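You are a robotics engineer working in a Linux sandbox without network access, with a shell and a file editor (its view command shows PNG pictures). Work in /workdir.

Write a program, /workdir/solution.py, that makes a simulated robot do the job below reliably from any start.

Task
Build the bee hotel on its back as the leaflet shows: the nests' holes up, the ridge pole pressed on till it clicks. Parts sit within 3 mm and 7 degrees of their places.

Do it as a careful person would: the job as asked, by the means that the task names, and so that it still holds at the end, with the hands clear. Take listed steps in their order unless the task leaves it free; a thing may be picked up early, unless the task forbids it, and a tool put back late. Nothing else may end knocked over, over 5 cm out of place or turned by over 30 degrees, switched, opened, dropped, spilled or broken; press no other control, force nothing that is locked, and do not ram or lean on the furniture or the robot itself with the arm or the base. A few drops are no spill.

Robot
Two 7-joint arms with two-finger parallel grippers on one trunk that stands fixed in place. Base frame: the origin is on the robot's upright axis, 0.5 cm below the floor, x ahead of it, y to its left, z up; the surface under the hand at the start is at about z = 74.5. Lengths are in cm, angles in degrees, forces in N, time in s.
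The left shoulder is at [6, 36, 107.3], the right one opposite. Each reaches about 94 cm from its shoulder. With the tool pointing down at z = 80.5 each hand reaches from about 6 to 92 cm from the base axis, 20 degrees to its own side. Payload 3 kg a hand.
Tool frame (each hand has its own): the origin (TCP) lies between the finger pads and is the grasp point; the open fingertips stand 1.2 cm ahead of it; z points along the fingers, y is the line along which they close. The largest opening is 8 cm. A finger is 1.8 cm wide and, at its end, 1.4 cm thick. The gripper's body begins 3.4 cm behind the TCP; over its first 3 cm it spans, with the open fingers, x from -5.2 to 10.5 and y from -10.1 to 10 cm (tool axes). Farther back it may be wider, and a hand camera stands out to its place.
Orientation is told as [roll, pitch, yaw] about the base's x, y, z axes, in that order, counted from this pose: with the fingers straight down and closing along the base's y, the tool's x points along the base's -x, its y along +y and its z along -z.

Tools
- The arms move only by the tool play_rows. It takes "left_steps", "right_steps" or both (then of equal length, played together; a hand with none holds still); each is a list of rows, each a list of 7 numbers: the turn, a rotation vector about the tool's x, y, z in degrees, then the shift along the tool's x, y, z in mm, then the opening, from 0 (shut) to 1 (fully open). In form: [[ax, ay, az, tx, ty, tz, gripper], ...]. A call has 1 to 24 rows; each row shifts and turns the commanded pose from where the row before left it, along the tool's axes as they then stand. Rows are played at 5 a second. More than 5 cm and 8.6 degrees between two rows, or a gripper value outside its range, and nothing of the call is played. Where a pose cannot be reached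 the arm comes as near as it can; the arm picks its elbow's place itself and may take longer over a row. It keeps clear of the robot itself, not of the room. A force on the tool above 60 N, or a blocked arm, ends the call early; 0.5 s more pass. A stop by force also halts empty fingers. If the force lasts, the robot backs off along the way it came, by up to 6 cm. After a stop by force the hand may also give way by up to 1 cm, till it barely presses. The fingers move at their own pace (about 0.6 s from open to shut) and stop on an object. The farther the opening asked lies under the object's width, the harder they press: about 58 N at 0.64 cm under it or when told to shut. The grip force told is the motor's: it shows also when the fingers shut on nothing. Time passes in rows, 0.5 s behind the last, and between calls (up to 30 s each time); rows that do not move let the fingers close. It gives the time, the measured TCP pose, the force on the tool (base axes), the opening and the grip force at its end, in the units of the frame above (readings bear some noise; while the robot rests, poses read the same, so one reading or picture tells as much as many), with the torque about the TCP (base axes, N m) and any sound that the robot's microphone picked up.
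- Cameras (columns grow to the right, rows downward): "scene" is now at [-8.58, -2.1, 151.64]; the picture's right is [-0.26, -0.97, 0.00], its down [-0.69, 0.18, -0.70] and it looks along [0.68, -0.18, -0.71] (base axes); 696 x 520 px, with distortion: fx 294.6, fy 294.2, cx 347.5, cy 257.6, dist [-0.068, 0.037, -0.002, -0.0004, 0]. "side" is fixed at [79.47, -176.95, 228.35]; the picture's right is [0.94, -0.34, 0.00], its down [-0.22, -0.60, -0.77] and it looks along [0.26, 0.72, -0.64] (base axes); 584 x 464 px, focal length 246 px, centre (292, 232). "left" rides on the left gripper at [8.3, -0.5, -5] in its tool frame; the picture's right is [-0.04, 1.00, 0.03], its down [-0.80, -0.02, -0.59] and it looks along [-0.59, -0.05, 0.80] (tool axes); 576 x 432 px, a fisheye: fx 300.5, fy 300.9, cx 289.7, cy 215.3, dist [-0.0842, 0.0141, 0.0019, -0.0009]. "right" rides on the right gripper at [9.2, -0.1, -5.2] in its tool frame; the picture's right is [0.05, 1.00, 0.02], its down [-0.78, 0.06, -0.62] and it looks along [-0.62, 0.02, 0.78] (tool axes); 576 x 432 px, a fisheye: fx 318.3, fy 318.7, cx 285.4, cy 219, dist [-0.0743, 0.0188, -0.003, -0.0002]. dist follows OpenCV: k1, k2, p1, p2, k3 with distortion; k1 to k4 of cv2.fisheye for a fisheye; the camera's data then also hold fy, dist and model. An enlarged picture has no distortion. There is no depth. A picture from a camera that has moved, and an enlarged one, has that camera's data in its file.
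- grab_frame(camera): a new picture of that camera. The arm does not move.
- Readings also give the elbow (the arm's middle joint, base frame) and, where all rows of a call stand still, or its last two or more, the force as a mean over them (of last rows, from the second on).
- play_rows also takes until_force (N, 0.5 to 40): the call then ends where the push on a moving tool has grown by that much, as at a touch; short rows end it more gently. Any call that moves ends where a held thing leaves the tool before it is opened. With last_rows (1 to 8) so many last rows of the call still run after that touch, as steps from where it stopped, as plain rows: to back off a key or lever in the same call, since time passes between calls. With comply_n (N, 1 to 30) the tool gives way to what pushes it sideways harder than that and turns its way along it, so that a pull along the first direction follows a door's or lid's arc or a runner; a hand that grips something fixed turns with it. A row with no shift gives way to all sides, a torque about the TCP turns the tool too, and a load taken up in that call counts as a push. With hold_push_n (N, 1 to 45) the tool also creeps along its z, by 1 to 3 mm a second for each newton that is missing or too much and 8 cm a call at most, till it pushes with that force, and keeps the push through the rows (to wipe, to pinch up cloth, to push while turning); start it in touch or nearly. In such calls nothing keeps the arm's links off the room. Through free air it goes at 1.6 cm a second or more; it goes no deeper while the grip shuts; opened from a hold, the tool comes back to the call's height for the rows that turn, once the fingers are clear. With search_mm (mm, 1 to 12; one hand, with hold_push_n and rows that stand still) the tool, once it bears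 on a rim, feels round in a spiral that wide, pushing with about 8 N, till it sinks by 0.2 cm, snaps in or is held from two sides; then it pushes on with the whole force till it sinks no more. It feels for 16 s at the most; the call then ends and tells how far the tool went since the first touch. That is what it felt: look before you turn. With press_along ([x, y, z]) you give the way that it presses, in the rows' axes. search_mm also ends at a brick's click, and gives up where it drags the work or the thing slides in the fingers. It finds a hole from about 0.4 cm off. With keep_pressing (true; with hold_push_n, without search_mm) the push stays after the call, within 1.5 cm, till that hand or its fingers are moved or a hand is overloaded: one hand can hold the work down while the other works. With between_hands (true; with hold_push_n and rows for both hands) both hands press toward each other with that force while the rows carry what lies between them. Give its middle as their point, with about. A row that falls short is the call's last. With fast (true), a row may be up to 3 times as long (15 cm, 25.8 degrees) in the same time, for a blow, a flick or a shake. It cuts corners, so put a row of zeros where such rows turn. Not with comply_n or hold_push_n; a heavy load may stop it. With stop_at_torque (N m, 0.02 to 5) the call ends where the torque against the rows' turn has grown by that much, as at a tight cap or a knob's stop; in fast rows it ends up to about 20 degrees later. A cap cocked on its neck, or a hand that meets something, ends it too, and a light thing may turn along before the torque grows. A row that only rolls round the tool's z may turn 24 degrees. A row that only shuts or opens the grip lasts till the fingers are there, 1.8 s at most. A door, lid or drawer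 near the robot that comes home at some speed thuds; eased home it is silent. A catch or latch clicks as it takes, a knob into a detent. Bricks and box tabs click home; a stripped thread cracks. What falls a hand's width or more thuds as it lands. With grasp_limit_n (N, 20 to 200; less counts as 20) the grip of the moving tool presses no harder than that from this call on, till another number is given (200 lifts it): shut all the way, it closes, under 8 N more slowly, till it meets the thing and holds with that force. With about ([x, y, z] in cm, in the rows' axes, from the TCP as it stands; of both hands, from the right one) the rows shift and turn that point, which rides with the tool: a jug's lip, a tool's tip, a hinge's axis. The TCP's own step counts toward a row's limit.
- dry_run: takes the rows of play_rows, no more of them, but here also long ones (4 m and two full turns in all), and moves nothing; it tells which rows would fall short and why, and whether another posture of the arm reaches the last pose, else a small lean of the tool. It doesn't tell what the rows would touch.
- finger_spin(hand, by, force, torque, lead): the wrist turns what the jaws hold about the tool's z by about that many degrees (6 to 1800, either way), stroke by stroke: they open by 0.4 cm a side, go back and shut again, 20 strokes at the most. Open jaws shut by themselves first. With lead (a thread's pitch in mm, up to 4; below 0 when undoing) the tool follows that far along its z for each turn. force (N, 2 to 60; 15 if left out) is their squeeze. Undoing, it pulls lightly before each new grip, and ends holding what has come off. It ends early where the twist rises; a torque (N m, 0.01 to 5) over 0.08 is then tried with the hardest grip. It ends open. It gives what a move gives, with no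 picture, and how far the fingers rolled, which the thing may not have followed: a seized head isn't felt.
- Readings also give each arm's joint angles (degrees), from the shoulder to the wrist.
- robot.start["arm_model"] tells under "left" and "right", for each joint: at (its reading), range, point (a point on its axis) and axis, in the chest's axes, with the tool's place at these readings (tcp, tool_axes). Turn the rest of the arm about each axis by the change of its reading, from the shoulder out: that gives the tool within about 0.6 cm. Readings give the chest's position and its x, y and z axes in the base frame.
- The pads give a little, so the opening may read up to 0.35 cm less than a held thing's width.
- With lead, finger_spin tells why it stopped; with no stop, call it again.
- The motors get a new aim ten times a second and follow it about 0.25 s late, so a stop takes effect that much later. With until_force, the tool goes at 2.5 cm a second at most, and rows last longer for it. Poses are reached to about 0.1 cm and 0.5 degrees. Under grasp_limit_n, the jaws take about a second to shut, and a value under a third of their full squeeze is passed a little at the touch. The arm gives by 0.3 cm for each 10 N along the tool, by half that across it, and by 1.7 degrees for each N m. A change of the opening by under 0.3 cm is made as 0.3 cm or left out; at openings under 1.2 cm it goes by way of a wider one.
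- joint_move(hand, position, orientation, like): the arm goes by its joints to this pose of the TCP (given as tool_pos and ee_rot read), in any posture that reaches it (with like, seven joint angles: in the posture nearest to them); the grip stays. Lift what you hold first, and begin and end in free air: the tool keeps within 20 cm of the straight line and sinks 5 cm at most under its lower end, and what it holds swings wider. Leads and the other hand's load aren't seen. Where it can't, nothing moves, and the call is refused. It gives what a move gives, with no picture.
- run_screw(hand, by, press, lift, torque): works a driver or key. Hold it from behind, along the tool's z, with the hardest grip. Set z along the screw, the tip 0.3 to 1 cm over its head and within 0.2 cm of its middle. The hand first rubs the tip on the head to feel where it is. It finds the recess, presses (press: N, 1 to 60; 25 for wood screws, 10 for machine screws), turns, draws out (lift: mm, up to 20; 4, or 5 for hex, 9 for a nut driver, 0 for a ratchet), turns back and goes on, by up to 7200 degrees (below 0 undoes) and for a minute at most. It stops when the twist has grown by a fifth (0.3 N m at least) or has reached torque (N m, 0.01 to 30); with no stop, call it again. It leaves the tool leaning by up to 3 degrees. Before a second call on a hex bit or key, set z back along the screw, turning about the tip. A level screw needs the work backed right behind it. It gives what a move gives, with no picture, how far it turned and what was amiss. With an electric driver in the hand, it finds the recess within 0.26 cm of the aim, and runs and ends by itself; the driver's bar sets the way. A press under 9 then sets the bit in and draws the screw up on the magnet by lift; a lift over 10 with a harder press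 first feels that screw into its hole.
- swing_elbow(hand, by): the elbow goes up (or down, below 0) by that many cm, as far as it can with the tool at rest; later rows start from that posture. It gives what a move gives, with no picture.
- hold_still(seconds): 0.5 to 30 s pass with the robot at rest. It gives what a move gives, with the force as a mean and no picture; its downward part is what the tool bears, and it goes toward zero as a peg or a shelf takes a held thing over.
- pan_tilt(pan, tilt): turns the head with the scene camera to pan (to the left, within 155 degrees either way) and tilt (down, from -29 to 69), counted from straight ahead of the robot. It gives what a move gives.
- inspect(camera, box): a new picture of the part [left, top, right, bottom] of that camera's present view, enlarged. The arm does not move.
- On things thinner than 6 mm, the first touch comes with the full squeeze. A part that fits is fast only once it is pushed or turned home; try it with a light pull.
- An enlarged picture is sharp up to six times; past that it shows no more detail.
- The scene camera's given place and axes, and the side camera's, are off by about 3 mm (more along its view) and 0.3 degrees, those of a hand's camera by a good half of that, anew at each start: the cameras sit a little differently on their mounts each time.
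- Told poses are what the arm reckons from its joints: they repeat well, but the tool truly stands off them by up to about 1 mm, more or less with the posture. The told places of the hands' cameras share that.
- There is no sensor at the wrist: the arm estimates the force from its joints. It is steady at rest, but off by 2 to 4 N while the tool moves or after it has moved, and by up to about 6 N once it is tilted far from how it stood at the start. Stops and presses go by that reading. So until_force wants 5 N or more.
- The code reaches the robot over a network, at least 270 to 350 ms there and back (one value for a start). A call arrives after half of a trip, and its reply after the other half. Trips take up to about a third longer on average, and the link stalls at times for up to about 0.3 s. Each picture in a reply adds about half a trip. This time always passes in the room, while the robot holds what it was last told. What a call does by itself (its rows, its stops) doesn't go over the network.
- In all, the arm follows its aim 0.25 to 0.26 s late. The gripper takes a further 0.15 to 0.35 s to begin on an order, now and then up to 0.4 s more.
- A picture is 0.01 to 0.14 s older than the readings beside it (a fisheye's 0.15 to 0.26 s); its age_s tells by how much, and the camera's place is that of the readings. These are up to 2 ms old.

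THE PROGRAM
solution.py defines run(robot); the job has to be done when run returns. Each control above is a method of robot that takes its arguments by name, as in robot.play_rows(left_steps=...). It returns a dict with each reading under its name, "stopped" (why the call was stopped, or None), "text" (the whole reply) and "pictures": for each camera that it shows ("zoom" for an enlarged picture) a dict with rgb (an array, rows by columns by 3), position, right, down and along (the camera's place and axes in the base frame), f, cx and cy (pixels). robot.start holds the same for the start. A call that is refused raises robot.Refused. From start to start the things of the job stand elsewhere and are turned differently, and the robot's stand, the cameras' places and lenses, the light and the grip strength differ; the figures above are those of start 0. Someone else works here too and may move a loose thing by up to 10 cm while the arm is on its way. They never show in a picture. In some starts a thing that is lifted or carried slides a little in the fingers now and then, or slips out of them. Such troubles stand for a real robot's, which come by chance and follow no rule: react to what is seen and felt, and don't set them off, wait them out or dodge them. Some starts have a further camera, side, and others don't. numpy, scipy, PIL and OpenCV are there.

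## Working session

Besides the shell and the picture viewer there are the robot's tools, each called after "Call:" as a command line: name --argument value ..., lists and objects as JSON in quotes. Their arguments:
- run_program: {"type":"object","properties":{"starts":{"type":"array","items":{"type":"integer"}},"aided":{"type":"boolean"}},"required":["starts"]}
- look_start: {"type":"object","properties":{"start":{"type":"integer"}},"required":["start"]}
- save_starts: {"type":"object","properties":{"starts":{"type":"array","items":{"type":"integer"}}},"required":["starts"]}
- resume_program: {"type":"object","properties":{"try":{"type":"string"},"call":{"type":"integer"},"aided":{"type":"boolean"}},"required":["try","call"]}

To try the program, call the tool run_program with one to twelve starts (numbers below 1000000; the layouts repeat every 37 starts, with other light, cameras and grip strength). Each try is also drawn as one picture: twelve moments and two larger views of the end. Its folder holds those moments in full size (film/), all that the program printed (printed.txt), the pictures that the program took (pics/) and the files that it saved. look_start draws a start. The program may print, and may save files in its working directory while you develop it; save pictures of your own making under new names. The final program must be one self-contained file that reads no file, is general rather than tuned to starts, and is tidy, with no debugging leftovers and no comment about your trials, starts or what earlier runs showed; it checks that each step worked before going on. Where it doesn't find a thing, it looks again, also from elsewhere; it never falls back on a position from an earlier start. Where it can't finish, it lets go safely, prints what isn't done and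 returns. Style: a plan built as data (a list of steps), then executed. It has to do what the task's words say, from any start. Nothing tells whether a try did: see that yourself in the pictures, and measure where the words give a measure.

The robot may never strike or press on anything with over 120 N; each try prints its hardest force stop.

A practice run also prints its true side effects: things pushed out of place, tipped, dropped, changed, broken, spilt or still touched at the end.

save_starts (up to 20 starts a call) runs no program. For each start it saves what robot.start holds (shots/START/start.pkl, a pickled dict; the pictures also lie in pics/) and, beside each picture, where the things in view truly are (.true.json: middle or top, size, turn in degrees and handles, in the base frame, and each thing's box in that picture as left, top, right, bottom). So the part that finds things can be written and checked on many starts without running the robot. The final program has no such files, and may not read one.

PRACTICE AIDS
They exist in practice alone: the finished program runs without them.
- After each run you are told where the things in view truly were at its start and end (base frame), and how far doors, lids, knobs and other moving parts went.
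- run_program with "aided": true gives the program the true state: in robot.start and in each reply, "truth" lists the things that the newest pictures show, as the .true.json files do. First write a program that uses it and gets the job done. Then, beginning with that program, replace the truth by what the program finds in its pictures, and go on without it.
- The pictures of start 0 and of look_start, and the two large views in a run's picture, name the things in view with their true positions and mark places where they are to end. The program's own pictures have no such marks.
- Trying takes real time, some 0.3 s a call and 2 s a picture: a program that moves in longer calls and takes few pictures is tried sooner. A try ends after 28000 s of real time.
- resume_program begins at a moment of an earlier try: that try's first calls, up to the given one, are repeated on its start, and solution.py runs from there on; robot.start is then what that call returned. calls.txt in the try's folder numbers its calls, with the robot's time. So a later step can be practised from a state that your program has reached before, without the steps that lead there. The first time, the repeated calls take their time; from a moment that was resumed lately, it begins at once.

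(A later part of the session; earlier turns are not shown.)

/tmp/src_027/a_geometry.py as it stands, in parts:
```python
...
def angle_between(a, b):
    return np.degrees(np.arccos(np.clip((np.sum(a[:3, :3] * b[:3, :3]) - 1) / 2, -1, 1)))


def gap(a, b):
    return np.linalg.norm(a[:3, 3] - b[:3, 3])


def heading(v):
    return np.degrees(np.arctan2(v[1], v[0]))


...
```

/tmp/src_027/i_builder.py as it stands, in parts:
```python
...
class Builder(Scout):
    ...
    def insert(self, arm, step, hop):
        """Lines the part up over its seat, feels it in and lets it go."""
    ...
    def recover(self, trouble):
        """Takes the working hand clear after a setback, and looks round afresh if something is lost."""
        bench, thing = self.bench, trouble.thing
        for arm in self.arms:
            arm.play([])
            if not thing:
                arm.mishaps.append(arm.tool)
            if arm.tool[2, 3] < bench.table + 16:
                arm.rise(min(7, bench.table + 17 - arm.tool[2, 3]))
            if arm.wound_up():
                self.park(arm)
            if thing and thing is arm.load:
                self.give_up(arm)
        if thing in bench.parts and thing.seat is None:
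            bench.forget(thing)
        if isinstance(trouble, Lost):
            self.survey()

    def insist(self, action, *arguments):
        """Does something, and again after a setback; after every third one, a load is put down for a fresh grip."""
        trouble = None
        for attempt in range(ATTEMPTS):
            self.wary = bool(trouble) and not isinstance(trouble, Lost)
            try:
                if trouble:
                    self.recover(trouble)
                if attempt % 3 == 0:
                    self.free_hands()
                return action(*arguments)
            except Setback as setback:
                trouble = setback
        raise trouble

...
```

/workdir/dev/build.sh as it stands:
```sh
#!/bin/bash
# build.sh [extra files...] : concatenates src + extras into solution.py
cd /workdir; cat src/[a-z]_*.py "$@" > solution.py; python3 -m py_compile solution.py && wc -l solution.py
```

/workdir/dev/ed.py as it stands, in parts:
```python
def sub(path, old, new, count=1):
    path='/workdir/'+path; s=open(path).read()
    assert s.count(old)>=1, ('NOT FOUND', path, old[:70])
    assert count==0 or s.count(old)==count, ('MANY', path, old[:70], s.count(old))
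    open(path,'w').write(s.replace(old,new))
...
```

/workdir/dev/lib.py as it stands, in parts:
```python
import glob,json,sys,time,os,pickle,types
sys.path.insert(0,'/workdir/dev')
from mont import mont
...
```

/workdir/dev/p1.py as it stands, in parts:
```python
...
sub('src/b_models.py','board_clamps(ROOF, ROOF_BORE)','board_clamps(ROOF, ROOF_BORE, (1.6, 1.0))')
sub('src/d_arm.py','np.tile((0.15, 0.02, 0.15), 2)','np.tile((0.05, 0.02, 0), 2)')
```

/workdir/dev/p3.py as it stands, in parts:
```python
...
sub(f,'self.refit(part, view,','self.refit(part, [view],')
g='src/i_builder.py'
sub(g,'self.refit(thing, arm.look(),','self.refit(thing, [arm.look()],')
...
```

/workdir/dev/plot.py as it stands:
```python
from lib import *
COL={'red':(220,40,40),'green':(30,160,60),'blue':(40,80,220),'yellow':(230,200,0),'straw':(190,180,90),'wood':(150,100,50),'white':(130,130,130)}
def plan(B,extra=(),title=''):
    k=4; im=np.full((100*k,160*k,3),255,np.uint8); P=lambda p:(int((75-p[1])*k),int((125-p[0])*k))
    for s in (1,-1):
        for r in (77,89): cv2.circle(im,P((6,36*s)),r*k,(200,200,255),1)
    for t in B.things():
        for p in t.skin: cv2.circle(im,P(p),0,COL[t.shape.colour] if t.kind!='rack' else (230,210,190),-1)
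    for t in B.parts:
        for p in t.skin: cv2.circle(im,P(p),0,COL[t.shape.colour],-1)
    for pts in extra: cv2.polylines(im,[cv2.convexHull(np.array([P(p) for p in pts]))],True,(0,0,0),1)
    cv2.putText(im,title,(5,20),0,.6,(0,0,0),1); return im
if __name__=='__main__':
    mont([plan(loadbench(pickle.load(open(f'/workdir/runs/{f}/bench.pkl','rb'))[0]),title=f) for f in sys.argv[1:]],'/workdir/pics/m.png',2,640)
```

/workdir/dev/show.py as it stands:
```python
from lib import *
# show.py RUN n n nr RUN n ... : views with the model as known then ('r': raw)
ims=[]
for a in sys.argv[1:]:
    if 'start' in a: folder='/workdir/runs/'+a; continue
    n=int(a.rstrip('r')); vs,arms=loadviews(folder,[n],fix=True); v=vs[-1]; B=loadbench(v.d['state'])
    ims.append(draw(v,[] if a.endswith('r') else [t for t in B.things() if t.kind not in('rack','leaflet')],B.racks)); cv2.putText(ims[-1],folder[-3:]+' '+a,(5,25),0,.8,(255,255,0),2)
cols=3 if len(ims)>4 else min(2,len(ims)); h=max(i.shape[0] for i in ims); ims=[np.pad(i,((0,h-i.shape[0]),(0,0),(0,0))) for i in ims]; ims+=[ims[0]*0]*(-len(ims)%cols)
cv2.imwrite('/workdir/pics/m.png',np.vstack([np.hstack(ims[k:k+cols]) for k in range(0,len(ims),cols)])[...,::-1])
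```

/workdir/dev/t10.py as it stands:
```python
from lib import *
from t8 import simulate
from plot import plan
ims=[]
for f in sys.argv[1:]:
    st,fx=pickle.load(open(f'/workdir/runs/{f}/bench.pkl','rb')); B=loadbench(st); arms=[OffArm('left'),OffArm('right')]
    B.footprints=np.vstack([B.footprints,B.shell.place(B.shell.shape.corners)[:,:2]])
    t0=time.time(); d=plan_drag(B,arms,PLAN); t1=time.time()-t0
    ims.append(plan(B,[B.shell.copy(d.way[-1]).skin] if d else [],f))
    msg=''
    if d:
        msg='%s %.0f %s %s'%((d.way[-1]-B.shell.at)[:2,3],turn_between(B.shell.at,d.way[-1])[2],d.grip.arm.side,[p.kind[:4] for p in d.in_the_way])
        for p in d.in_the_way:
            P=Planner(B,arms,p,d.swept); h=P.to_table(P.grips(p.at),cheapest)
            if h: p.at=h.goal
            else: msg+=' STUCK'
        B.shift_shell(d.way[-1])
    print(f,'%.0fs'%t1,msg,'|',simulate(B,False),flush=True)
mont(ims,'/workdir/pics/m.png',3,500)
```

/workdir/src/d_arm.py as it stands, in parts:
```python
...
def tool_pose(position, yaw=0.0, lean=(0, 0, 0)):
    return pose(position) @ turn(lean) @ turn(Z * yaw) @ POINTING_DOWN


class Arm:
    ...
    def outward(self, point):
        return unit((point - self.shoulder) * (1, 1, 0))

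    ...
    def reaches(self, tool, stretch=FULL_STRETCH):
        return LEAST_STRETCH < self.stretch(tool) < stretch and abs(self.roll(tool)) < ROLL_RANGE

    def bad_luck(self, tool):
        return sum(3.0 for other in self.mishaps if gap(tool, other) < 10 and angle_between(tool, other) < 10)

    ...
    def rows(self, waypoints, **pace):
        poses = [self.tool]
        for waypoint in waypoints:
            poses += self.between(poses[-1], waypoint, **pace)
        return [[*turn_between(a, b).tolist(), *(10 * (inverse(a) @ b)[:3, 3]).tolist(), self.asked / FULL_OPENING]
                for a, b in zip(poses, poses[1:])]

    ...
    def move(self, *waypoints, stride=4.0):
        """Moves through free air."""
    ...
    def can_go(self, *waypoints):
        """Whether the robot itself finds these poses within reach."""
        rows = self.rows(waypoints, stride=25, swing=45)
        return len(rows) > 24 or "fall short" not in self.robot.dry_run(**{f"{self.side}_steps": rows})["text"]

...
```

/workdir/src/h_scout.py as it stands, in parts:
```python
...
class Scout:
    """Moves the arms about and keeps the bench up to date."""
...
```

```bash
cd /workdir && cat > /tmp/e3.py <<'EOF'
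import sys; sys.path.insert(0,'/workdir/dev')
from ed import *
sub('src/d_arm.py','''        return sum(3.0 for other in self.mishaps if gap(tool, other) < 10 and angle_between(tool, other) < 10)''','''        return sum(4.0 if angle_between(tool, other) < 10 else 1.0 for other in self.mishaps if gap(tool, other) < 10)''')
sub('src/i_builder.py','''            if not thing:
                arm.mishaps''','''            if not thing and arm is not self.witness:
                arm.mishaps''')
sub('src/i_builder.py','''        trouble = None
        for attempt''','''        trouble = None
        for arm in self.arms:
            arm.mishaps.clear()
        for attempt''')
EOF
python /tmp/e3.py; cat > dev/x_reach.py <<'EOF'

def run(robot):
    s = Scout(robot); L, R = s.arms
    R.move(tool_pose((34,-58,113))); L.move(tool_pose((50,20,100)))
    for lean in ((0,0,0),(0,-22,0),(0,22,0),(22,0,0),(-22,0,0)):
        print('lean',lean)
        for x in (30,36,42,48):
            row=''
            for y in (10,0,-10,-17,-24,-30):
                T=tool_pose((x,y,85),heading(L.outward((x,y,0)))-45,lean)
                row+=' %s%s'%('M' if L.reaches(T) else '-','R' if L.can_go(T) else '-')
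            print(x,row)
    T=tool_pose((30,-30,93),22,(0,-20,0)); print(robot.dry_run(left_steps=L.rows([T],stride=25,swing=45))['text'][:600])
EOF
dev/build.sh dev/x_reach.py
```

```text
2154 solution.py
```

Call:
run_program --starts '[0]' --aided true

```text
start 0: the program ran to its end; ended at 46 s after 125 calls; force stops 0; side effects: none; picture: runs/028_start0/film.png
truly, at the start (base frame, cm): bee hotel shell middle [64.6, -27.9, 77.4], turned 100.0 degrees; slotted divider middle [50.2, 2.4, 77.5], turned 69.0 degrees; slotted divider middle [54.0, 1.0, 77.5], turned 69.0 degrees; slotted divider middle [57.8, -0.5, 77.5], turned 69.0 degrees; slotted divider middle [61.5, -1.9, 77.5], turned 69.0 degrees; drilled log middle [44.5, -64.5, 77.7], turned -57.0 degrees; cane bundle middle [48.8, -13.3, 77.7], turned -7.0 degrees; drilled log middle [44.6, -28.7, 77.7], turned -12.0 degrees; cane bundle middle [73.8, -49.2, 77.7], turned -16.0 degrees; slotted nest block middle [46.7, -46.2, 77.7], turned -14.0 degrees; cane bundle middle [51.3, -36.5, 77.7], turned -16.0 degrees; drilled log middle [58.3, -43.3, 77.7], turned -16.0 degrees; cane bundle middle [55.5, -56.2, 77.7], turned 17.0 degrees; drilled log middle [64.0, -54.0, 77.7], turned -37.0 degrees; gable block middle [80.1, 11.7, 76.7], turned 29.0 degrees; roof board middle [60.9, 16.7, 79.1], turned -119.0 degrees
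truly, at the end (base frame, cm): bee hotel shell middle [64.6, -27.9, 77.4], turned 100.0 degrees; slotted divider middle [50.2, 2.4, 77.5], turned 69.0 degrees; slotted divider middle [54.0, 1.0, 77.5], turned 69.0 degrees; slotted divider middle [57.8, -0.5, 77.5], turned 69.0 degrees; slotted divider middle [61.5, -1.9, 77.5], turned 69.0 degrees; drilled log middle [44.5, -64.5, 77.7], turned -57.0 degrees; cane bundle middle [48.8, -13.3, 77.7], turned -7.0 degrees; drilled log middle [44.6, -28.7, 77.7], turned -12.0 degrees; cane bundle middle [73.8, -49.2, 77.7], turned -16.0 degrees; slotted nest block middle [46.7, -46.2, 77.7], turned -14.0 degrees; cane bundle middle [51.3, -36.5, 77.7], turned -16.0 degrees; drilled log middle [58.3, -43.3, 77.7], turned -16.0 degrees; cane bundle middle [55.5, -56.2, 77.7], turned 17.0 degrees; drilled log middle [64.0, -54.0, 77.7], turned -37.0 degrees; gable block middle [80.1, 11.7, 76.7], turned 29.0 degrees; roof board middle [60.9, 16.7, 79.1], turned -119.0 degrees
lean (0, 0, 0)
30  -R MR MR MR MR MR
36  MR MR MR MR MR MR
42  MR MR MR MR MR MR
48  MR MR MR MR MR MR
lean (0, -22, 0)
30  -R MR MR MR MR MR
36  -R MR MR MR MR MR
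42  MR MR MR MR MR MR
48  MR MR MR MR MR MR
lean (0, 22, 0)
30  MR MR MR MR MR MR
36  MR MR MR MR MR MR
42  MR MR MR MR MR MR
48  MR MR MR MR MR --
lean (22, 0, 0)
30  MR MR MR MR MR MR
36  MR MR MR MR MR MR
42  MR MR MR MR MR --
48  MR MR MR MR MR --
lean (-22, 0, 0)
30  -R MR MR MR MR MR
36  MR MR MR MR MR MR
42  MR MR MR MR MR MR
48  MR MR MR MR MR MR
left hand would fall short: row 3 (row 3: the arm would meet the other arm; short by 0.6 cm and 0.0 degrees; no clear posture reaches the last pose from here; it does with the tool turned by [-13.0, -6.0, -5.0] degrees about the base axes)
```

```bash
cd /workdir && python dev/mkresume.py 027_start259 90 10 3
```

```text
2226 solution.py
call 305 666.5 s inspect
```

Call:
resume_program --try "027_start259" --call 305

```text
start 259: the program ran to its end; ended at 904 s after 97 calls; force stops 0; side effects: none; picture: runs/029_start259/film.png
truly, at the start (base frame, cm): bee hotel shell middle [64.6, -27.9, 77.4], turned 100.0 degrees; slotted divider middle [50.2, 2.4, 77.5], turned 69.0 degrees; slotted divider middle [54.0, 1.0, 77.5], turned 69.0 degrees; slotted divider middle [57.8, -0.5, 77.5], turned 69.0 degrees; slotted divider middle [61.5, -1.9, 77.5], turned 69.0 degrees; drilled log middle [44.5, -64.5, 77.7], turned -57.0 degrees; cane bundle middle [48.8, -13.3, 77.7], turned -7.0 degrees; drilled log middle [44.6, -28.7, 77.7], turned -12.0 degrees; cane bundle middle [73.8, -49.2, 77.7], turned -16.0 degrees; slotted nest block middle [46.7, -46.2, 77.7], turned -14.0 degrees; cane bundle middle [51.3, -36.5, 77.7], turned -16.0 degrees; drilled log middle [58.3, -43.3, 77.7], turned -16.0 degrees; cane bundle middle [55.5, -56.2, 77.7], turned 17.0 degrees; drilled log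 middle [64.0, -54.0, 77.7], turned -37.0 degrees; gable block middle [80.1, 11.7, 76.7], turned 29.0 degrees; roof board middle [60.9, 16.7, 79.1], turned -119.0 degrees
truly, at the end (base frame, cm): bee hotel shell middle [64.8, -28.0, 77.4], turned 99.0 degrees; slotted divider middle [70.6, -27.0, 78.1], turned 99.0 degrees; slotted divider middle [65.9, -27.8, 78.1], turned 99.0 degrees; slotted divider middle [68.7, -29.8, 78.1], turned 9.0 degrees; slotted divider middle [67.9, -25.0, 78.1], turned 9.0 degrees; drilled log middle [62.7, -23.5, 79.1], turned 39.0 degrees; cane bundle middle [68.9, -32.3, 79.1], turned 40.0 degrees; drilled log middle [64.3, -32.9, 79.1], turned 40.0 degrees; cane bundle middle [63.5, -28.3, 79.1], turned 39.0 degrees; slotted nest block middle [68.4, -27.4, 79.1], turned -81.0 degrees; cane bundle middle [67.4, -22.7, 79.1], turned 42.0 degrees; drilled log middle [73.8, -31.4, 79.1], turned -170.0 degrees; cane bundle middle [72.9, -26.8, 79.1], turned 100.0 degrees; drilled log middle [72.2, -21.9, 79.1], turned 40.0 degrees; gable block middle [80.1, 11.7, 76.7], turned 29.0 degrees; roof board middle [60.9, 16.7, 79.1], turned -119.0 degrees
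The bee hotel is built.
```

```bash
cd /workdir && grep -v "play\|settled" runs/029_start259/log.txt | cut -c1-170 | head -50; cd dev; N=$(ls ../runs/029_start259/v*.pkl | wc -l); python show.py 029_start259 $((N-1))r
```

```text
[ 492|   0] STEP [0] drilled log
[ 497| 670]   refit drilled log v2 [-0.01  0.03  0.09] [ 0.  -0.  -0.3] [0.53 1.   1.  ] 150
[ 508| 688] !! find_way_up v2 Setback the left arm fell short
[ 508| 688] !!! RECOVER Setback the left arm fell short
[ 510| 691] STEP [0] drilled log
[ 513| 696]   unwind left [ -4.3 -41.8 -27.2 143.  -18.3  76.1 -20.7]
[ 515| 700]    -> [-36.4 -36.9  -1.4 144.   -1.   72.8 -37.2]
[ 524| 708]   refit drilled log v3 [ 0.03 -0.01  0.04] [ 0. -0. -0.] [0.54 1.   1.  ] 150
[ 524| 708]   bore True (47.48 -28.99 76.52|yaw -157.9 tilt 90.0)
[ 524| 708]   hop [ 63.88 -54.13  77.69] ('seat', 'right', 'cost 0.5 short 0.35', 'pitch -0', '(4.80 -4.80 1.40|yaw 0.0 tilt 0.0)')
[ 533| 721]   refit drilled log v4 [ 0.15  0.11 -0.07] [-0.  -0.   0.1] [0.83 1.   1.  ] 148
[ 540| 729]   hop [ 64.01 -53.95  80.05] ('seat', 'right', 'cost 0.5 short 0.35', 'pitch 0', '(4.80 -4.80 1.40|yaw 0.0 tilt 0.0)')
[ 547| 734]   refit hotel v5 [-0.11  0.16 -0.  ] [-0. -0.  0.] [0.72 0.8  0.5 ] 356
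[ 553| 740]   witness ('(59.50 -0.93 101.91|yaw -59.7 tilt 39.9)', array([ 13.6,  12. ,  23.5, 123. ,  50.7,  14.3, -70.9]))
[ 555| 740]   refit hotel v6 [ 0.1  -0.05  0.09] [ 0. -0.  0.] [0.59 0.97 0.99] 519
[ 555| 740]   refit drilled log v5 [0.17 0.02 0.29] [ 0.   0.4 -2.8] [0.95 1.   0.96] 142 [0.48 1.   0.74] 81
[ 562| 745]   refit hotel v7 [ 0.01  0.04 -0.  ] [ 0.   0.  -0.1] [0.72 0.82 0.43] 304
[ 564| 745]   refit hotel v8 [0.08 0.04 0.17] [ 0.  -0.   0.1] [0.6  0.96 0.96] 491
[ 565| 745]   refit drilled log v7 [-0.02  0.01 -0.  ] [ 0.  -0.1 -0.2] [0.94 1.   0.95] 142 [0.25 0.99 0.71] 84
[ 574| 756]   let go at (4.84 -4.86 1.86|yaw -0.0 tilt 0.3) F [-0.5 -1.3 -0.5]
[ 578| 760]   refit hotel v9 [-0.02 -0.01 -0.01] [ 0. -0.  0.] [0.69 0.83 0.49] 321
[ 580| 760]   refit hotel v10 [ 0.11 -0.06  0.11] [ 0.  -0.   0.1] [0.59 0.95 1.  ] 507
[ 580| 760]   refit drilled log v9 [-0.01 -0.01 -0.03] [0.  0.1 0. ] [0.79 0.93 0.71] 124 [0.56 0.98 0.54] 117
[ 580| 760]   proud -0.03
[ 580| 760] STEP [1] drilled log
[ 580| 760]   hop [ 44.48 -64.47  77.71] ('seat', 'right', 'cost 0.5 short 0.35', 'pitch 0', '(4.80 4.80 1.40|yaw 0.0 tilt 0.0)')
[ 587| 771]   refit drilled log v11 [ 0.1   0.06 -0.07] [ 0.  -0.  -1.1] [0.84 1.   1.  ] 148
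[ 593| 780]   hop [ 44.53 -64.47  80.09] ('seat', 'right', 'cost 0.5 short 0.35', 'pitch 0', '(4.80 4.80 1.40|yaw 0.0 tilt 0.0)')
[ 600| 785]   refit hotel v12 [ 0.05 -0.04 -0.02] [ 0. -0.  0.] [0.66 0.9  0.72] 436
[ 601| 785]   refit drilled log v12 [-0.11  0.03 -0.08] [-0.2 -0.5  2.4] [0.96 1.   1.  ] 148
[ 606| 789]   refit hotel v13 [-0.02  0.   -0.  ] [ 0. -0. -0.] [0.66 0.92 0.65] 381
[ 606| 789]   refit drilled log v13 [ 0.01 -0.    0.  ] [0.  0.  0.1] [0.91 1.   1.  ] 148
[ 614| 797]   let go at (4.84 4.84 1.79|yaw 0.3 tilt 0.3) F [-0.6 -0.9  0.2]
[ 618| 801]   refit hotel v14 [ 0.   -0.01 -0.01] [ 0. -0. -0.] [0.67 0.93 0.84] 410
[ 618| 801]   refit drilled log v14 [-0.03 -0.02 -0.03] [ 0.  -0.   0.1] [0.91 0.95 0.69] 122
[ 618| 801]   proud -0.03
[ 618| 801] STEP [2] drilled log
[ 620| 801]   hop [ 44.53 -30.3   76.52] ('hand', 'left', 'cost 1.6 short 0.00', 'pitch 0', '(54.00 0.00 97.42|yaw 90.0 tilt 0.0)')
[ 632| 816]   refit drilled log v15 [ 0.05  0.12 -0.16] [-0.  -0.   0.2] [0.84 1.   1.  ] 74
[ 639| 825]   hop [ 44.54 -30.19  78.82] ('hand', 'left', 'cost 1.1 short 0.00', 'pitch 0', '(54.00 0.00 97.42|yaw 90.0 tilt 0.0)')
[ 655| 837]   refit drilled log v16 [-0.05 -0.02 -0.  ] [-0.1  4.1  0.2] [0.58 0.94 0.99] 75
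[ 659| 840]   refit drilled log v17 [-0.02 -0.01  0.04] [0.  0.  0.1] [0.63 0.96 1.  ] 76
[ 666| 846]   refit drilled log v18 [ 0.06  0.13 -0.02] [ -0.4   0.2 -10.1] [0.79 1.   0.96] 141
[ 673| 852]   let go at (29.41 9.69 23.07|yaw -19.2 tilt 0.5) F [ 0.9  0.4 -3.1]
[ 677| 856]   hop [ 53.96   0.09 100.71] ('seat', 'right', 'cost 0.5 short 0.35', 'pitch 0', '(-4.80 4.80 1.40|yaw -60.0 tilt 0.0)')
[ 690| 869]   refit hotel v19 [ 0.07  0.07 -0.03] [-0.  -0.   0.1] [0.7  0.96 0.99] 371
[ 697| 876]   witness ('(48.44 -14.26 101.48|yaw -49.9 tilt 39.8)', array([ 22.9,  14.7,  22.7, 125.2, -38. ,   2. ,  30.5]))
[ 699| 876]   refit hotel v20 [ 0.02 -0.08  0.08] [ 0.  -0.   0.1] [0.7  0.97 1.  ] 446
[ 700| 876]   refit drilled log v19 [-0.04  0.03  0.05] [-0.1 -0.  -0.1] [0.9  1.   0.97] 144 [0.5  0.97 0.73] 66
[ 706| 880]   refit hotel v21 [ 0.    0.03 -0.01] [-0. -0.  0.] [0.72 0.97 0.99] 347
```

View /workdir/pics/m.png

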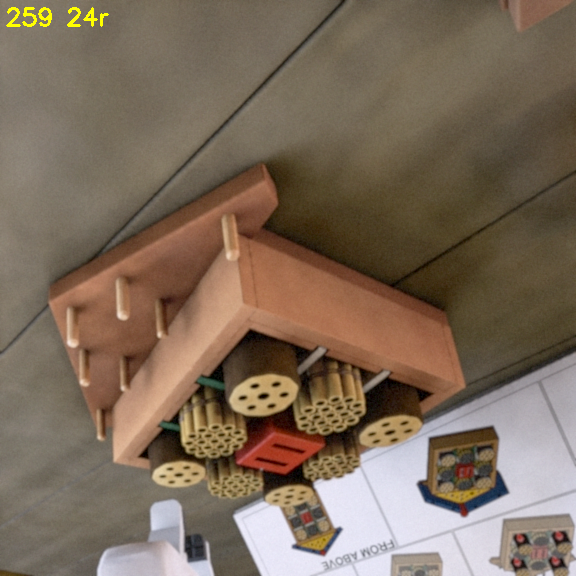

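```bash
cd /workdir && dev/build.sh dev/hooks.py && cd dev && time python t10.py 027_start288 027_start259 026_start255 | cut -c1-200
```

```text
2214 solution.py
027_start288 73s [ -8. -14.] 45 left ['dril', 'dril', 'dril', 'cane'] | dr>t7 dr>t14 neR11 gaL5 ri>h2
027_start259 17s  | ga>t10 gaR4 ri>h3
026_start255 45s [-8. -4.] 30 left ['dril'] | gaL5 ri>t9 ri>h0
real	2m50.367s
user	2m50.250s
sys	0m0.483s
```

Call:
run_program --starts '[325,296,319,323,320,321,322,324,326,327]'

```text
start 325: the program ran to its end; ended at 720 s after 332 calls; force stops 0; side effects: none; picture: runs/030_start325/film.png
truly, at the start (base frame, cm): bee hotel shell middle [73.3, 16.2, 76.8], turned -66.0 degrees; slotted divider middle [53.6, 34.7, 76.9], turned 97.0 degrees; slotted divider middle [57.6, 35.2, 76.9], turned 97.0 degrees; slotted divider middle [61.6, 35.7, 76.9], turned 97.0 degrees; slotted divider middle [65.5, 36.2, 76.9], turned 97.0 degrees; drilled log middle [69.3, 0.6, 77.1], turned -115.0 degrees; cane bundle middle [53.4, 16.6, 77.1], turned -67.0 degrees; drilled log middle [54.8, -0.5, 77.1], turned 20.0 degrees; cane bundle middle [57.1, 9.1, 77.1], turned 154.0 degrees; slotted nest block middle [90.3, -8.2, 77.1], turned 99.0 degrees; cane bundle middle [74.9, -22.9, 77.1], turned -90.0 degrees; drilled log middle [63.2, -4.2, 77.1], turned 129.0 degrees; cane bundle middle [65.0, -12.5, 77.1], turned 107.0 degrees; drilled log middle [86.6, -3.3, 77.1], turned -17.0 degrees; gable block middle [74.6, 40.3, 76.1], turned 162.0 degrees; roof board middle [45.4, 55.7, 78.4], turned 97.0 degrees
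truly, at the end (base frame, cm): bee hotel shell middle [73.4, 16.2, 76.8], turned -66.0 degrees; slotted divider middle [68.0, 13.8, 77.5], turned 114.0 degrees; slotted divider middle [72.4, 15.8, 77.5], turned 114.0 degrees; slotted divider middle [69.2, 16.9, 77.5], turned -156.0 degrees; slotted divider middle [71.2, 12.6, 77.5], turned -156.0 degrees; drilled log middle [69.3, 0.6, 77.1], turned -115.0 degrees; cane bundle middle [53.4, 16.6, 77.1], turned -67.0 degrees; drilled log middle [54.8, -0.5, 77.1], turned 20.0 degrees; cane bundle middle [57.1, 9.1, 77.1], turned 154.0 degrees; slotted nest block middle [90.4, -8.2, 77.1], turned 98.0 degrees; cane bundle middle [74.9, -22.9, 77.1], turned -90.0 degrees; drilled log middle [63.2, -4.2, 77.1], turned 129.0 degrees; cane bundle middle [65.0, -12.5, 77.1], turned 107.0 degrees; drilled log middle [86.6, -3.3, 77.1], turned -17.0 degrees; gable block middle [74.6, 40.3, 76.1], turned 162.0 degrees; roof board middle [45.4, 55.7, 78.4], turned 97.0 degrees
Stopped, as no nest block is to be had. Not built in: nest block, cane bundle, cane bundle, cane bundle, cane bundle, drilled log, drilled log, drilled log, drilled log, gable block, roof board, roof board, ridge pole.

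start 296: the program ran to its end; ended at 1472 s after 643 calls; force stops 0; side effects: none; picture: runs/030_start296/film.png
truly, at the start (base frame, cm): bee hotel shell middle [64.6, -27.9, 77.4], turned 100.0 degrees; slotted divider middle [50.2, 2.4, 77.5], turned 69.0 degrees; slotted divider middle [54.0, 1.0, 77.5], turned 69.0 degrees; slotted divider middle [57.8, -0.5, 77.5], turned 69.0 degrees; slotted divider middle [61.5, -1.9, 77.5], turned 69.0 degrees; drilled log middle [44.5, -64.5, 77.7], turned -57.0 degrees; cane bundle middle [48.8, -13.3, 77.7], turned -7.0 degrees; drilled log middle [44.6, -28.7, 77.7], turned -12.0 degrees; cane bundle middle [73.7, -49.2, 77.7], turned -16.0 degrees; slotted nest block middle [46.7, -46.2, 77.7], turned -14.0 degrees; cane bundle middle [51.3, -36.5, 77.7], turned -16.0 degrees; drilled log middle [58.3, -43.3, 77.7], turned -16.0 degrees; cane bundle middle [55.5, -56.2, 77.7], turned 17.0 degrees; drilled log middle [64.0, -54.1, 77.7], turned -37.0 degrees; gable block middle [80.1, 11.7, 76.7], turned 29.0 degrees; roof board middle [60.9, 16.7, 79.1], turned -119.0 degrees
truly, at the end (base frame, cm): bee hotel shell middle [65.0, -27.9, 77.4], turned 99.0 degrees; slotted divider middle [70.8, -26.9, 78.1], turned 99.0 degrees; slotted divider middle [66.1, -27.7, 78.1], turned 100.0 degrees; slotted divider middle [68.9, -29.7, 78.1], turned 9.0 degrees; slotted divider middle [68.1, -24.9, 78.1], turned 10.0 degrees; drilled log middle [64.5, -32.7, 79.1], turned 38.0 degrees; cane bundle middle [69.2, -32.0, 79.1], turned 39.0 degrees; drilled log middle [72.4, -21.8, 79.1], turned 38.0 degrees; cane bundle middle [63.8, -28.0, 79.1], turned 41.0 degrees; slotted nest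 block middle [68.4, -27.3, 79.1], turned -80.0 degrees; cane bundle middle [67.6, -22.7, 79.1], turned 42.0 degrees; drilled log middle [73.9, -31.3, 79.1], turned -170.0 degrees; cane bundle middle [73.2, -26.5, 79.1], turned 104.0 degrees; drilled log middle [62.9, -23.5, 79.1], turned 39.0 degrees; gable block middle [58.4, -29.0, 78.1], turned 100.0 degrees; roof board middle [59.2, -34.8, 79.7], turned -50.0 degrees
Stopped, as no ridge pole is to be had. Not built in: ridge pole.

start 319: the program ran to its end; ended at 1106 s after 484 calls; force stops 0; side effects: none; picture: runs/030_start319/film.png
truly, at the start (base frame, cm): bee hotel shell middle [74.8, -7.8, 77.3], turned -86.0 degrees; slotted divider middle [63.7, 15.6, 77.4], turned 56.0 degrees; slotted divider middle [66.9, 13.5, 77.4], turned 56.0 degrees; slotted divider middle [70.0, 11.4, 77.4], turned 56.0 degrees; slotted divider middle [73.2, 9.3, 77.4], turned -124.0 degrees; drilled log middle [73.1, -40.1, 77.6], turned 127.0 degrees; cane bundle middle [73.2, -56.1, 77.6], turned -73.0 degrees; drilled log middle [53.6, -8.6, 77.6], turned 94.0 degrees; cane bundle middle [71.7, -48.0, 77.6], turned -102.0 degrees; slotted nest block middle [50.8, -32.5, 77.6], turned 172.0 degrees; cane bundle middle [84.7, -31.8, 77.6], turned 130.0 degrees; drilled log middle [65.2, -29.9, 77.6], turned 40.0 degrees; cane bundle middle [61.3, -41.4, 77.6], turned -158.0 degrees; drilled log middle [49.9, -47.1, 77.6], turned -67.0 degrees; gable block middle [92.5, 13.3, 76.7], turned -116.0 degrees; roof board middle [61.1, 33.2, 78.9], turned 71.0 degrees
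truly, at the end (base frame, cm): bee hotel shell middle [60.7, -7.1, 77.3], turned -165.0 degrees; slotted divider middle [59.3, -1.7, 78.0], turned 15.0 degrees; slotted divider middle [60.5, -6.1, 78.0], turned 15.0 degrees; slotted divider middle [57.7, -4.5, 78.0], turned 105.0 degrees; slotted divider middle [62.1, -3.3, 78.0], turned -75.0 degrees; drilled log middle [56.6, -9.5, 79.0], turned 76.0 degrees; cane bundle middle [58.9, 0.4, 79.0], turned 74.0 degrees; drilled log middle [63.1, 1.7, 79.0], turned 18.0 degrees; cane bundle middle [64.2, -2.7, 79.0], turned 138.0 degrees; slotted nest block middle [59.9, -3.9, 79.0], turned -165.0 degrees; cane bundle middle [61.2, -8.4, 79.0], turned 71.0 degrees; drilled log middle [54.4, -0.7, 79.0], turned -161.0 degrees; cane bundle middle [55.5, -5.1, 79.0], turned 75.0 degrees; drilled log middle [65.5, -7.1, 79.0], turned 74.0 degrees; gable block middle [62.4, -13.2, 78.0], turned -165.0 degrees; roof board middle [67.8, -11.9, 79.5], turned 46.0 degrees
The bee hotel is built.

start 323: the program ran to its end; ended at 1037 s after 457 calls; force stops 0; side effects: none; picture: runs/030_start323/film.png
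truly, at the start (base frame, cm): bee hotel shell middle [70.6, -27.2, 77.8], turned -84.0 degrees; slotted divider middle [54.6, 1.0, 77.9], turned 94.0 degrees; slotted divider middle [58.4, 1.2, 77.9], turned 94.0 degrees; slotted divider middle [62.3, 1.5, 77.9], turned 94.0 degrees; slotted divider middle [66.1, 1.8, 77.9], turned 94.0 degrees; drilled log middle [58.0, -47.0, 78.1], turned 30.0 degrees; cane bundle middle [77.3, -44.2, 78.1], turned 160.0 degrees; drilled log middle [46.6, -62.6, 78.1], turned 83.0 degrees; cane bundle middle [62.6, -44.1, 78.1], turned -96.0 degrees; slotted nest block middle [46.5, -45.4, 78.1], turned -141.0 degrees; cane bundle middle [55.1, -61.0, 78.1], turned -67.0 degrees; drilled log middle [73.6, -69.6, 78.1], turned 171.0 degrees; cane bundle middle [52.4, -39.1, 78.1], turned 17.0 degrees; drilled log middle [50.6, -26.2, 78.1], turned 102.0 degrees; gable block middle [83.3, 0.4, 77.1], turned 158.0 degrees; roof board middle [61.9, 19.1, 79.4], turned 43.0 degrees
truly, at the end (base frame, cm): bee hotel shell middle [65.7, -17.2, 77.8], turned 36.0 degrees; slotted divider middle [69.0, -21.8, 78.5], turned 36.0 degrees; slotted divider middle [66.3, -18.1, 78.5], turned 36.0 degrees; slotted divider middle [65.7, -21.4, 78.5], turned 126.0 degrees; slotted divider middle [69.5, -18.6, 78.5], turned 126.0 degrees; drilled log middle [74.0, -21.1, 79.4], turned 36.0 degrees; cane bundle middle [63.8, -22.6, 79.4], turned 156.0 degrees; drilled log middle [68.7, -13.6, 79.4], turned 91.0 degrees; cane bundle middle [65.0, -16.4, 79.4], turned -66.0 degrees; slotted nest block middle [67.7, -19.9, 79.4], turned -144.0 degrees; cane bundle middle [70.3, -23.6, 79.4], turned -70.0 degrees; drilled log middle [61.1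, -18.8, 79.4], turned 159.0 degrees; cane bundle middle [71.3, -17.3, 79.4], turned 36.0 degrees; drilled log middle [66.5, -26.3, 79.4], turned 93.0 degrees; gable block middle [61.9, -12.0, 78.5], turned 36.0 degrees; roof board middle [57.3, -15.2, 79.9], turned 66.0 degrees
The bee hotel is built.

start 320: the program ran to its end; ended at 2186 s after 953 calls; force stops 0; side effects: bh log0 on the floor; picture: runs/030_start320/film.png
truly, at the start (base frame, cm): bee hotel shell middle [70.4, -2.0, 76.4], turned -106.0 degrees; slotted divider middle [64.6, 20.7, 76.5], turned -85.0 degrees; slotted divider middle [60.8, 20.3, 76.5], turned 95.0 degrees; slotted divider middle [56.9, 20.0, 76.5], turned -85.0 degrees; slotted divider middle [68.4, 21.1, 76.5], turned 95.0 degrees; drilled log middle [50.7, -34.0, 76.7], turned -93.0 degrees; cane bundle middle [71.8, -46.6, 76.7], turned -146.0 degrees; drilled log middle [57.1, -19.7, 76.7], turned -143.0 degrees; cane bundle middle [56.1, -32.5, 76.7], turned -136.0 degrees; slotted nest block middle [75.8, -24.9, 76.7], turned 99.0 degrees; cane bundle middle [68.9, -38.8, 76.7], turned 70.0 degrees; drilled log middle [49.9, -11.2, 76.7], turned 56.0 degrees; cane bundle middle [47.7, -22.3, 76.7], turned 15.0 degrees; drilled log middle [65.4, -28.5, 76.7], turned 13.0 degrees; gable block middle [81.5, 33.9, 75.7], turned -179.0 degrees; roof board middle [65.4, 37.9, 78.0], turned 89.0 degrees
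truly, at the end (base frame, cm): bee hotel shell middle [60.2, 0.1, 76.4], turned -107.0 degrees; slotted divider middle [54.8, 1.8, 77.0], turned -107.0 degrees; slotted divider middle [59.2, 0.4, 77.0], turned 73.0 degrees; slotted divider middle [56.3, -1.0, 77.0], turned -17.0 degrees; slotted divider middle [57.7, 3.3, 77.0], turned 163.0 degrees; drilled log middle [28.6, -21.5, 2.7], turned 116.0 degrees; cane bundle middle [52.6, 2.5, 78.0], turned 101.0 degrees; drilled log middle [51.1, -1.8, 78.0], turned 73.0 degrees; cane bundle middle [61.3, -0.2, 78.0], turned 163.0 degrees; slotted nest block middle [57.0, 1.1, 78.0], turned -107.0 degrees; cane bundle middle [58.2, 5.5, 78.0], turned 13.0 degrees; drilled log middle [54.0, 6.9, 78.0], turned 10.0 degrees; cane bundle middle [55.6, -3.2, 78.0], turned -77.0 degrees; drilled log middle [60.0, -4.5, 78.0], turned 13.0 degrees; gable block middle [81.5, 33.9, 75.7], turned -179.0 degrees; roof board middle [65.4, 37.9, 78.0], turned 89.0 degrees
Stopped, as no drilled log is to be had. Not built in: drilled log, gable block, roof board, roof board, ridge pole.

start 321: the program ran to its end; ended at 1014 s after 462 calls; force stops 0; side effects: none; picture: runs/030_start321/film.png
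truly, at the start (base frame, cm): bee hotel shell middle [71.0, 6.9, 75.9], turned -91.0 degrees; slotted divider middle [59.3, 23.3, 76.0], turned -84.0 degrees; slotted divider middle [63.0, 23.6, 76.0], turned 96.0 degrees; slotted divider middle [51.9, 22.5, 76.0], turned -84.0 degrees; slotted divider middle [55.6, 22.9, 76.0], turned 96.0 degrees; drilled log middle [71.6, -14.4, 76.2], turned 111.0 degrees; cane bundle middle [75.9, -28.3, 76.2], turned -40.0 degrees; drilled log middle [64.5, -18.6, 76.2], turned -93.0 degrees; cane bundle middle [63.6, -30.9, 76.2], turned 21.0 degrees; slotted nest block middle [74.5, -42.8, 76.2], turned 44.0 degrees; cane bundle middle [59.2, -14.7, 76.2], turned -35.0 degrees; drilled log middle [53.5, -10.2, 76.2], turned 7.0 degrees; cane bundle middle [82.4, -10.7, 76.2], turned -133.0 degrees; drilled log middle [86.6, -24.9, 76.2], turned 161.0 degrees; gable block middle [77.6, 48.4, 75.3], turned -34.0 degrees; roof board middle [57.0, 38.2, 77.4], turned 83.0 degrees
truly, at the end (base frame, cm): bee hotel shell middle [63.2, 4.9, 75.9], turned -92.0 degrees; slotted divider middle [57.8, 5.1, 76.6], turned 88.0 degrees; slotted divider middle [60.0, 7.3, 76.6], turned 178.0 degrees; slotted divider middle [59.9, 2.8, 76.6], turned -2.0 degrees; drilled log middle [55.5, 0.7, 77.5], turned 31.0 degrees; cane bundle middle [55.5, 5.2, 77.5], turned -152.0 degrees; drilled log middle [64.3, 0.4, 77.5], turned -90.0 degrees; cane bundle middle [60.0, 9.4, 77.5], turned -31.0 degrees; slotted nest block middle [60.0, 5.0, 77.5], turned 88.0 degrees; cane bundle middle [59.9, 0.6, 77.5], turned -123.0 degrees; drilled log middle [55.5, 9.7, 77.5], turned -32.0 degrees; cane bundle middle [64.4, 4.8, 77.5], turned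 -148.0 degrees; drilled log middle [64.5, 9.3, 77.5], turned -154.0 degrees; gable block middle [69.4, 4.8, 76.6], turned -91.0 degrees; roof board middle [69.7, 10.1, 78.0], turned 118.0 degrees; roof board middle [69.4, -0.7, 78.0], turned 58.0 degrees
The bee hotel is built.

start 322: the program ran to its end; ended at 1032 s after 479 calls; force stops 0; side effects: none; picture: runs/030_start322/film.png
truly, at the start (base frame, cm): bee hotel shell middle [77.9, -8.1, 76.4], turned -118.0 degrees; slotted divider middle [75.1, 14.0, 76.5], turned -80.0 degrees; slotted divider middle [67.7, 12.7, 76.5], turned 100.0 degrees; slotted divider middle [71.4, 13.4, 76.5], turned 100.0 degrees; slotted divider middle [64.0, 12.0, 76.5], turned -80.0 degrees; drilled log middle [79.0, -27.5, 76.7], turned 61.0 degrees; cane bundle middle [58.0, -42.8, 76.7], turned 170.0 degrees; drilled log middle [71.3, -35.9, 76.7], turned -149.0 degrees; cane bundle middle [82.5, -51.1, 76.7], turned -102.0 degrees; slotted nest block middle [68.8, -27.0, 76.7], turned -49.0 degrees; cane bundle middle [57.5, -9.9, 76.7], turned -140.0 degrees; drilled log middle [86.5, -30.9, 76.7], turned -4.0 degrees; cane bundle middle [60.5, -32.5, 76.7], turned -69.0 degrees; drilled log middle [61.8, -52.4, 76.7], turned -7.0 degrees; gable block middle [76.9, 31.3, 75.7], turned 47.0 degrees; roof board middle [60.3, 35.4, 78.0], turned 47.0 degrees
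truly, at the end (base frame, cm): bee hotel shell middle [58.8, -8.9, 76.4], turned 137.0 degrees; slotted divider middle [62.6, -4.9, 77.1], turned -43.0 degrees; slotted divider middle [59.6, -8.2, 77.1], turned 137.0 degrees; slotted divider middle [62.8, -8.1, 77.1], turned 47.0 degrees; slotted divider middle [59.4, -5.0, 77.1], turned -133.0 degrees; drilled log middle [67.4, -6.4, 78.0], turned -73.0 degrees; cane bundle middle [64.4, -9.6, 78.0], turned -100.0 degrees; drilled log middle [60.9, -0.3, 78.0], turned -44.0 degrees; cane bundle middle [64.2, -3.3, 78.0], turned -163.0 degrees; slotted nest block middle [61.1, -6.6, 78.0], turned -45.0 degrees; cane bundle middle [57.7, -3.3, 78.0], turned -47.0 degrees; drilled log middle [54.6, -6.6, 78.0], turned -162.0 degrees; cane bundle middle [58.0, -9.8, 78.0], turned 13.0 degrees; drilled log middle [61.3, -13.0, 78.0], turned 79.0 degrees; gable block middle [54.5, -13.5, 77.1], turned 137.0 degrees; roof board middle [58.4, -17.4, 78.5], turned 167.0 degrees
The bee hotel is built.

start 324: the program ran to its end; ended at 1322 s after 577 calls; force stops 0; side effects: none; picture: runs/030_start324/film.png
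truly, at the start (base frame, cm): bee hotel shell middle [63.4, -28.2, 76.5], turned -91.0 degrees; slotted divider middle [49.4, -1.2, 76.6], turned 67.0 degrees; slotted divider middle [53.2, -2.8, 76.6], turned 67.0 degrees; slotted divider middle [57.0, -4.3, 76.6], turned 67.0 degrees; slotted divider middle [60.8, -5.9, 76.6], turned 67.0 degrees; drilled log middle [47.2, -15.5, 76.8], turned 28.0 degrees; cane bundle middle [77.0, -52.9, 76.8], turned -100.0 degrees; drilled log middle [46.7, -72.1, 76.8], turned 110.0 degrees; cane bundle middle [65.9, -60.2, 76.8], turned 117.0 degrees; slotted nest block middle [54.8, -50.6, 76.8], turned -161.0 degrees; cane bundle middle [41.2, -63.9, 76.8], turned -31.0 degrees; drilled log middle [43.7, -29.1, 76.8], turned -15.0 degrees; cane bundle middle [65.9, -49.1, 76.8], turned 156.0 degrees; drilled log middle [41.7, -40.2, 76.8], turned -55.0 degrees; gable block middle [75.9, 5.9, 75.8], turned 56.0 degrees; roof board middle [56.0, 14.6, 78.2], turned 105.0 degrees
truly, at the end (base frame, cm): bee hotel shell middle [63.7, -28.1, 76.5], turned -91.0 degrees; slotted divider middle [57.6, -28.0, 77.3], turned 89.0 degrees; slotted divider middle [62.5, -28.1, 77.3], turned 89.0 degrees; slotted divider middle [60.1, -25.6, 77.3], turned -1.0 degrees; slotted divider middle [60.0, -30.6, 77.3], turned -1.0 degrees; drilled log middle [55.2, -33.0, 78.3], turned -34.0 degrees; cane bundle middle [64.8, -28.2, 78.3], turned 146.0 degrees; drilled log middle [65.0, -23.2, 78.3], turned 28.0 degrees; cane bundle middle [60.1, -23.2, 78.3], turned 77.0 degrees; slotted nest block middle [60.1, -28.1, 78.3], turned 89.0 degrees; cane bundle middle [55.2, -27.9, 78.3], turned -137.0 degrees; drilled log middle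 [55.3, -23.0, 78.3], turned -30.0 degrees; cane bundle middle [60.0, -33.0, 78.3], turned 104.0 degrees; drilled log middle [64.9, -33.0, 78.3], turned -33.0 degrees; gable block middle [70.6, -28.2, 77.3], turned -90.0 degrees; roof board middle [70.7, -34.1, 78.9], turned 59.0 degrees
The bee hotel is built.

start 326: the program ran to its end; ended at 1269 s after 555 calls; force stops 0; side effects: none; picture: runs/030_start326/film.png
truly, at the start (base frame, cm): bee hotel shell middle [60.3, -13.7, 76.9], turned -178.0 degrees; slotted divider middle [59.7, 24.0, 77.0], turned 170.0 degrees; slotted divider middle [60.4, 28.1, 77.0], turned 170.0 degrees; slotted divider middle [61.1, 32.3, 77.0], turned 170.0 degrees; slotted divider middle [61.8, 36.4, 77.0], turned 170.0 degrees; drilled log middle [53.2, -40.3, 77.2], turned 0.0 degrees; cane bundle middle [74.1, -57.5, 77.2], turned 8.0 degrees; drilled log middle [78.7, -18.9, 77.2], turned 142.0 degrees; cane bundle middle [81.9, -41.2, 77.2], turned 134.0 degrees; slotted nest block middle [47.8, -43.0, 77.2], turned -162.0 degrees; cane bundle middle [56.9, -52.8, 77.2], turned 67.0 degrees; drilled log middle [49.2, -53.0, 77.2], turned -13.0 degrees; cane bundle middle [68.2, -39.8, 77.2], turned 8.0 degrees; drilled log middle [61.9, -37.4, 77.2], turned -92.0 degrees; gable block middle [76.5, 19.5, 76.2], turned 177.0 degrees; roof board middle [66.9, 10.7, 78.6], turned -11.0 degrees
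truly, at the end (base frame, cm): bee hotel shell middle [60.3, -13.7, 76.9], turned -178.0 degrees; slotted divider middle [60.3, -12.5, 77.6], turned -178.0 degrees; slotted divider middle [60.1, -7.5, 77.6], turned -178.0 degrees; slotted divider middle [57.7, -10.1, 77.6], turned 92.0 degrees; slotted divider middle [62.7, -9.9, 77.6], turned 92.0 degrees; drilled log middle [55.3, -15.3, 78.7], turned -60.0 degrees; cane bundle middle [60.0, -5.0, 78.7], turned -45.0 degrees; drilled log middle [65.0, -5.0, 78.7], turned 59.0 degrees; cane bundle middle [60.3, -14.9, 78.7], turned 138.0 degrees; slotted nest block middle [60.2, -10.0, 78.7], turned -178.0 degrees; cane bundle middle [65.2, -9.8, 78.7], turned -108.0 degrees; drilled log middle [65.4, -14.8, 78.7], turned 122.0 degrees; cane bundle middle [55.2, -10.0, 78.7], turned -169.0 degrees; drilled log middle [55.0, -5.1, 78.7], turned 57.0 degrees; gable block middle [60.6, -20.7, 77.6], turned -179.0 degrees; roof board middle [66.7, -20.7, 79.3], turned -148.0 degrees
The bee hotel is built.

start 327: the program ran to its end; ended at 1167 s after 528 calls; force stops 0; side effects: none; picture: runs/030_start327/film.png
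truly, at the start (base frame, cm): bee hotel shell middle [72.5, 3.1, 77.8], turned -72.0 degrees; slotted divider middle [64.3, 25.0, 77.9], turned 102.0 degrees; slotted divider middle [56.5, 23.4, 77.9], turned 102.0 degrees; slotted divider middle [60.4, 24.2, 77.9], turned 102.0 degrees; slotted divider middle [52.6, 22.6, 77.9], turned 102.0 degrees; drilled log middle [92.8, -30.0, 78.1], turned 27.0 degrees; cane bundle middle [59.8, -27.0, 78.1], turned -49.0 degrees; drilled log middle [74.3, -14.2, 78.1], turned 48.0 degrees; cane bundle middle [53.1, 6.6, 78.1], turned -49.0 degrees; slotted nest block middle [55.5, -10.5, 78.1], turned -71.0 degrees; cane bundle middle [73.1, -21.8, 78.1], turned -57.0 degrees; drilled log middle [87.3, -16.0, 78.1], turned 125.0 degrees; cane bundle middle [61.3, -38.5, 78.1], turned 20.0 degrees; drilled log middle [78.9, -30.6, 78.1], turned -102.0 degrees; gable block middle [76.2, 37.2, 77.1], turned 159.0 degrees; roof board middle [54.0, 38.2, 79.4], turned 112.0 degrees
truly, at the end (base frame, cm): bee hotel shell middle [63.0, 3.4, 77.8], turned -102.0 degrees; slotted divider middle [57.2, 4.6, 78.5], turned 78.0 degrees; slotted divider middle [61.9, 3.6, 78.5], turned 78.0 degrees; slotted divider middle [60.0, 6.5, 78.5], turned 168.0 degrees; slotted divider middle [59.1, 1.8, 78.5], turned 168.0 degrees; drilled log middle [65.3, 7.8, 79.5], turned -40.0 degrees; cane bundle middle [60.5, 8.7, 79.5], turned -117.0 degrees; drilled log middle [56.0, 9.9, 79.5], turned 39.0 degrees; cane bundle middle [58.7, -0.5, 79.5], turned -116.0 degrees; slotted nest block middle [59.6, 4.1, 79.5], turned 78.0 degrees; cane bundle middle [64.1, 3.2, 79.5], turned -161.0 degrees; drilled log middle [54.0, 0.5, 79.5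], turned 137.0 degrees; cane bundle middle [55.0, 5.1, 79.5], turned -102.0 degrees; drilled log middle [63.3, -1.6, 79.5], turned -103.0 degrees; gable block middle [69.5, 2.0, 78.5], turned -102.0 degrees; roof board middle [68.5, -3.7, 80.0], turned 47.0 degrees
The bee hotel is built.
```

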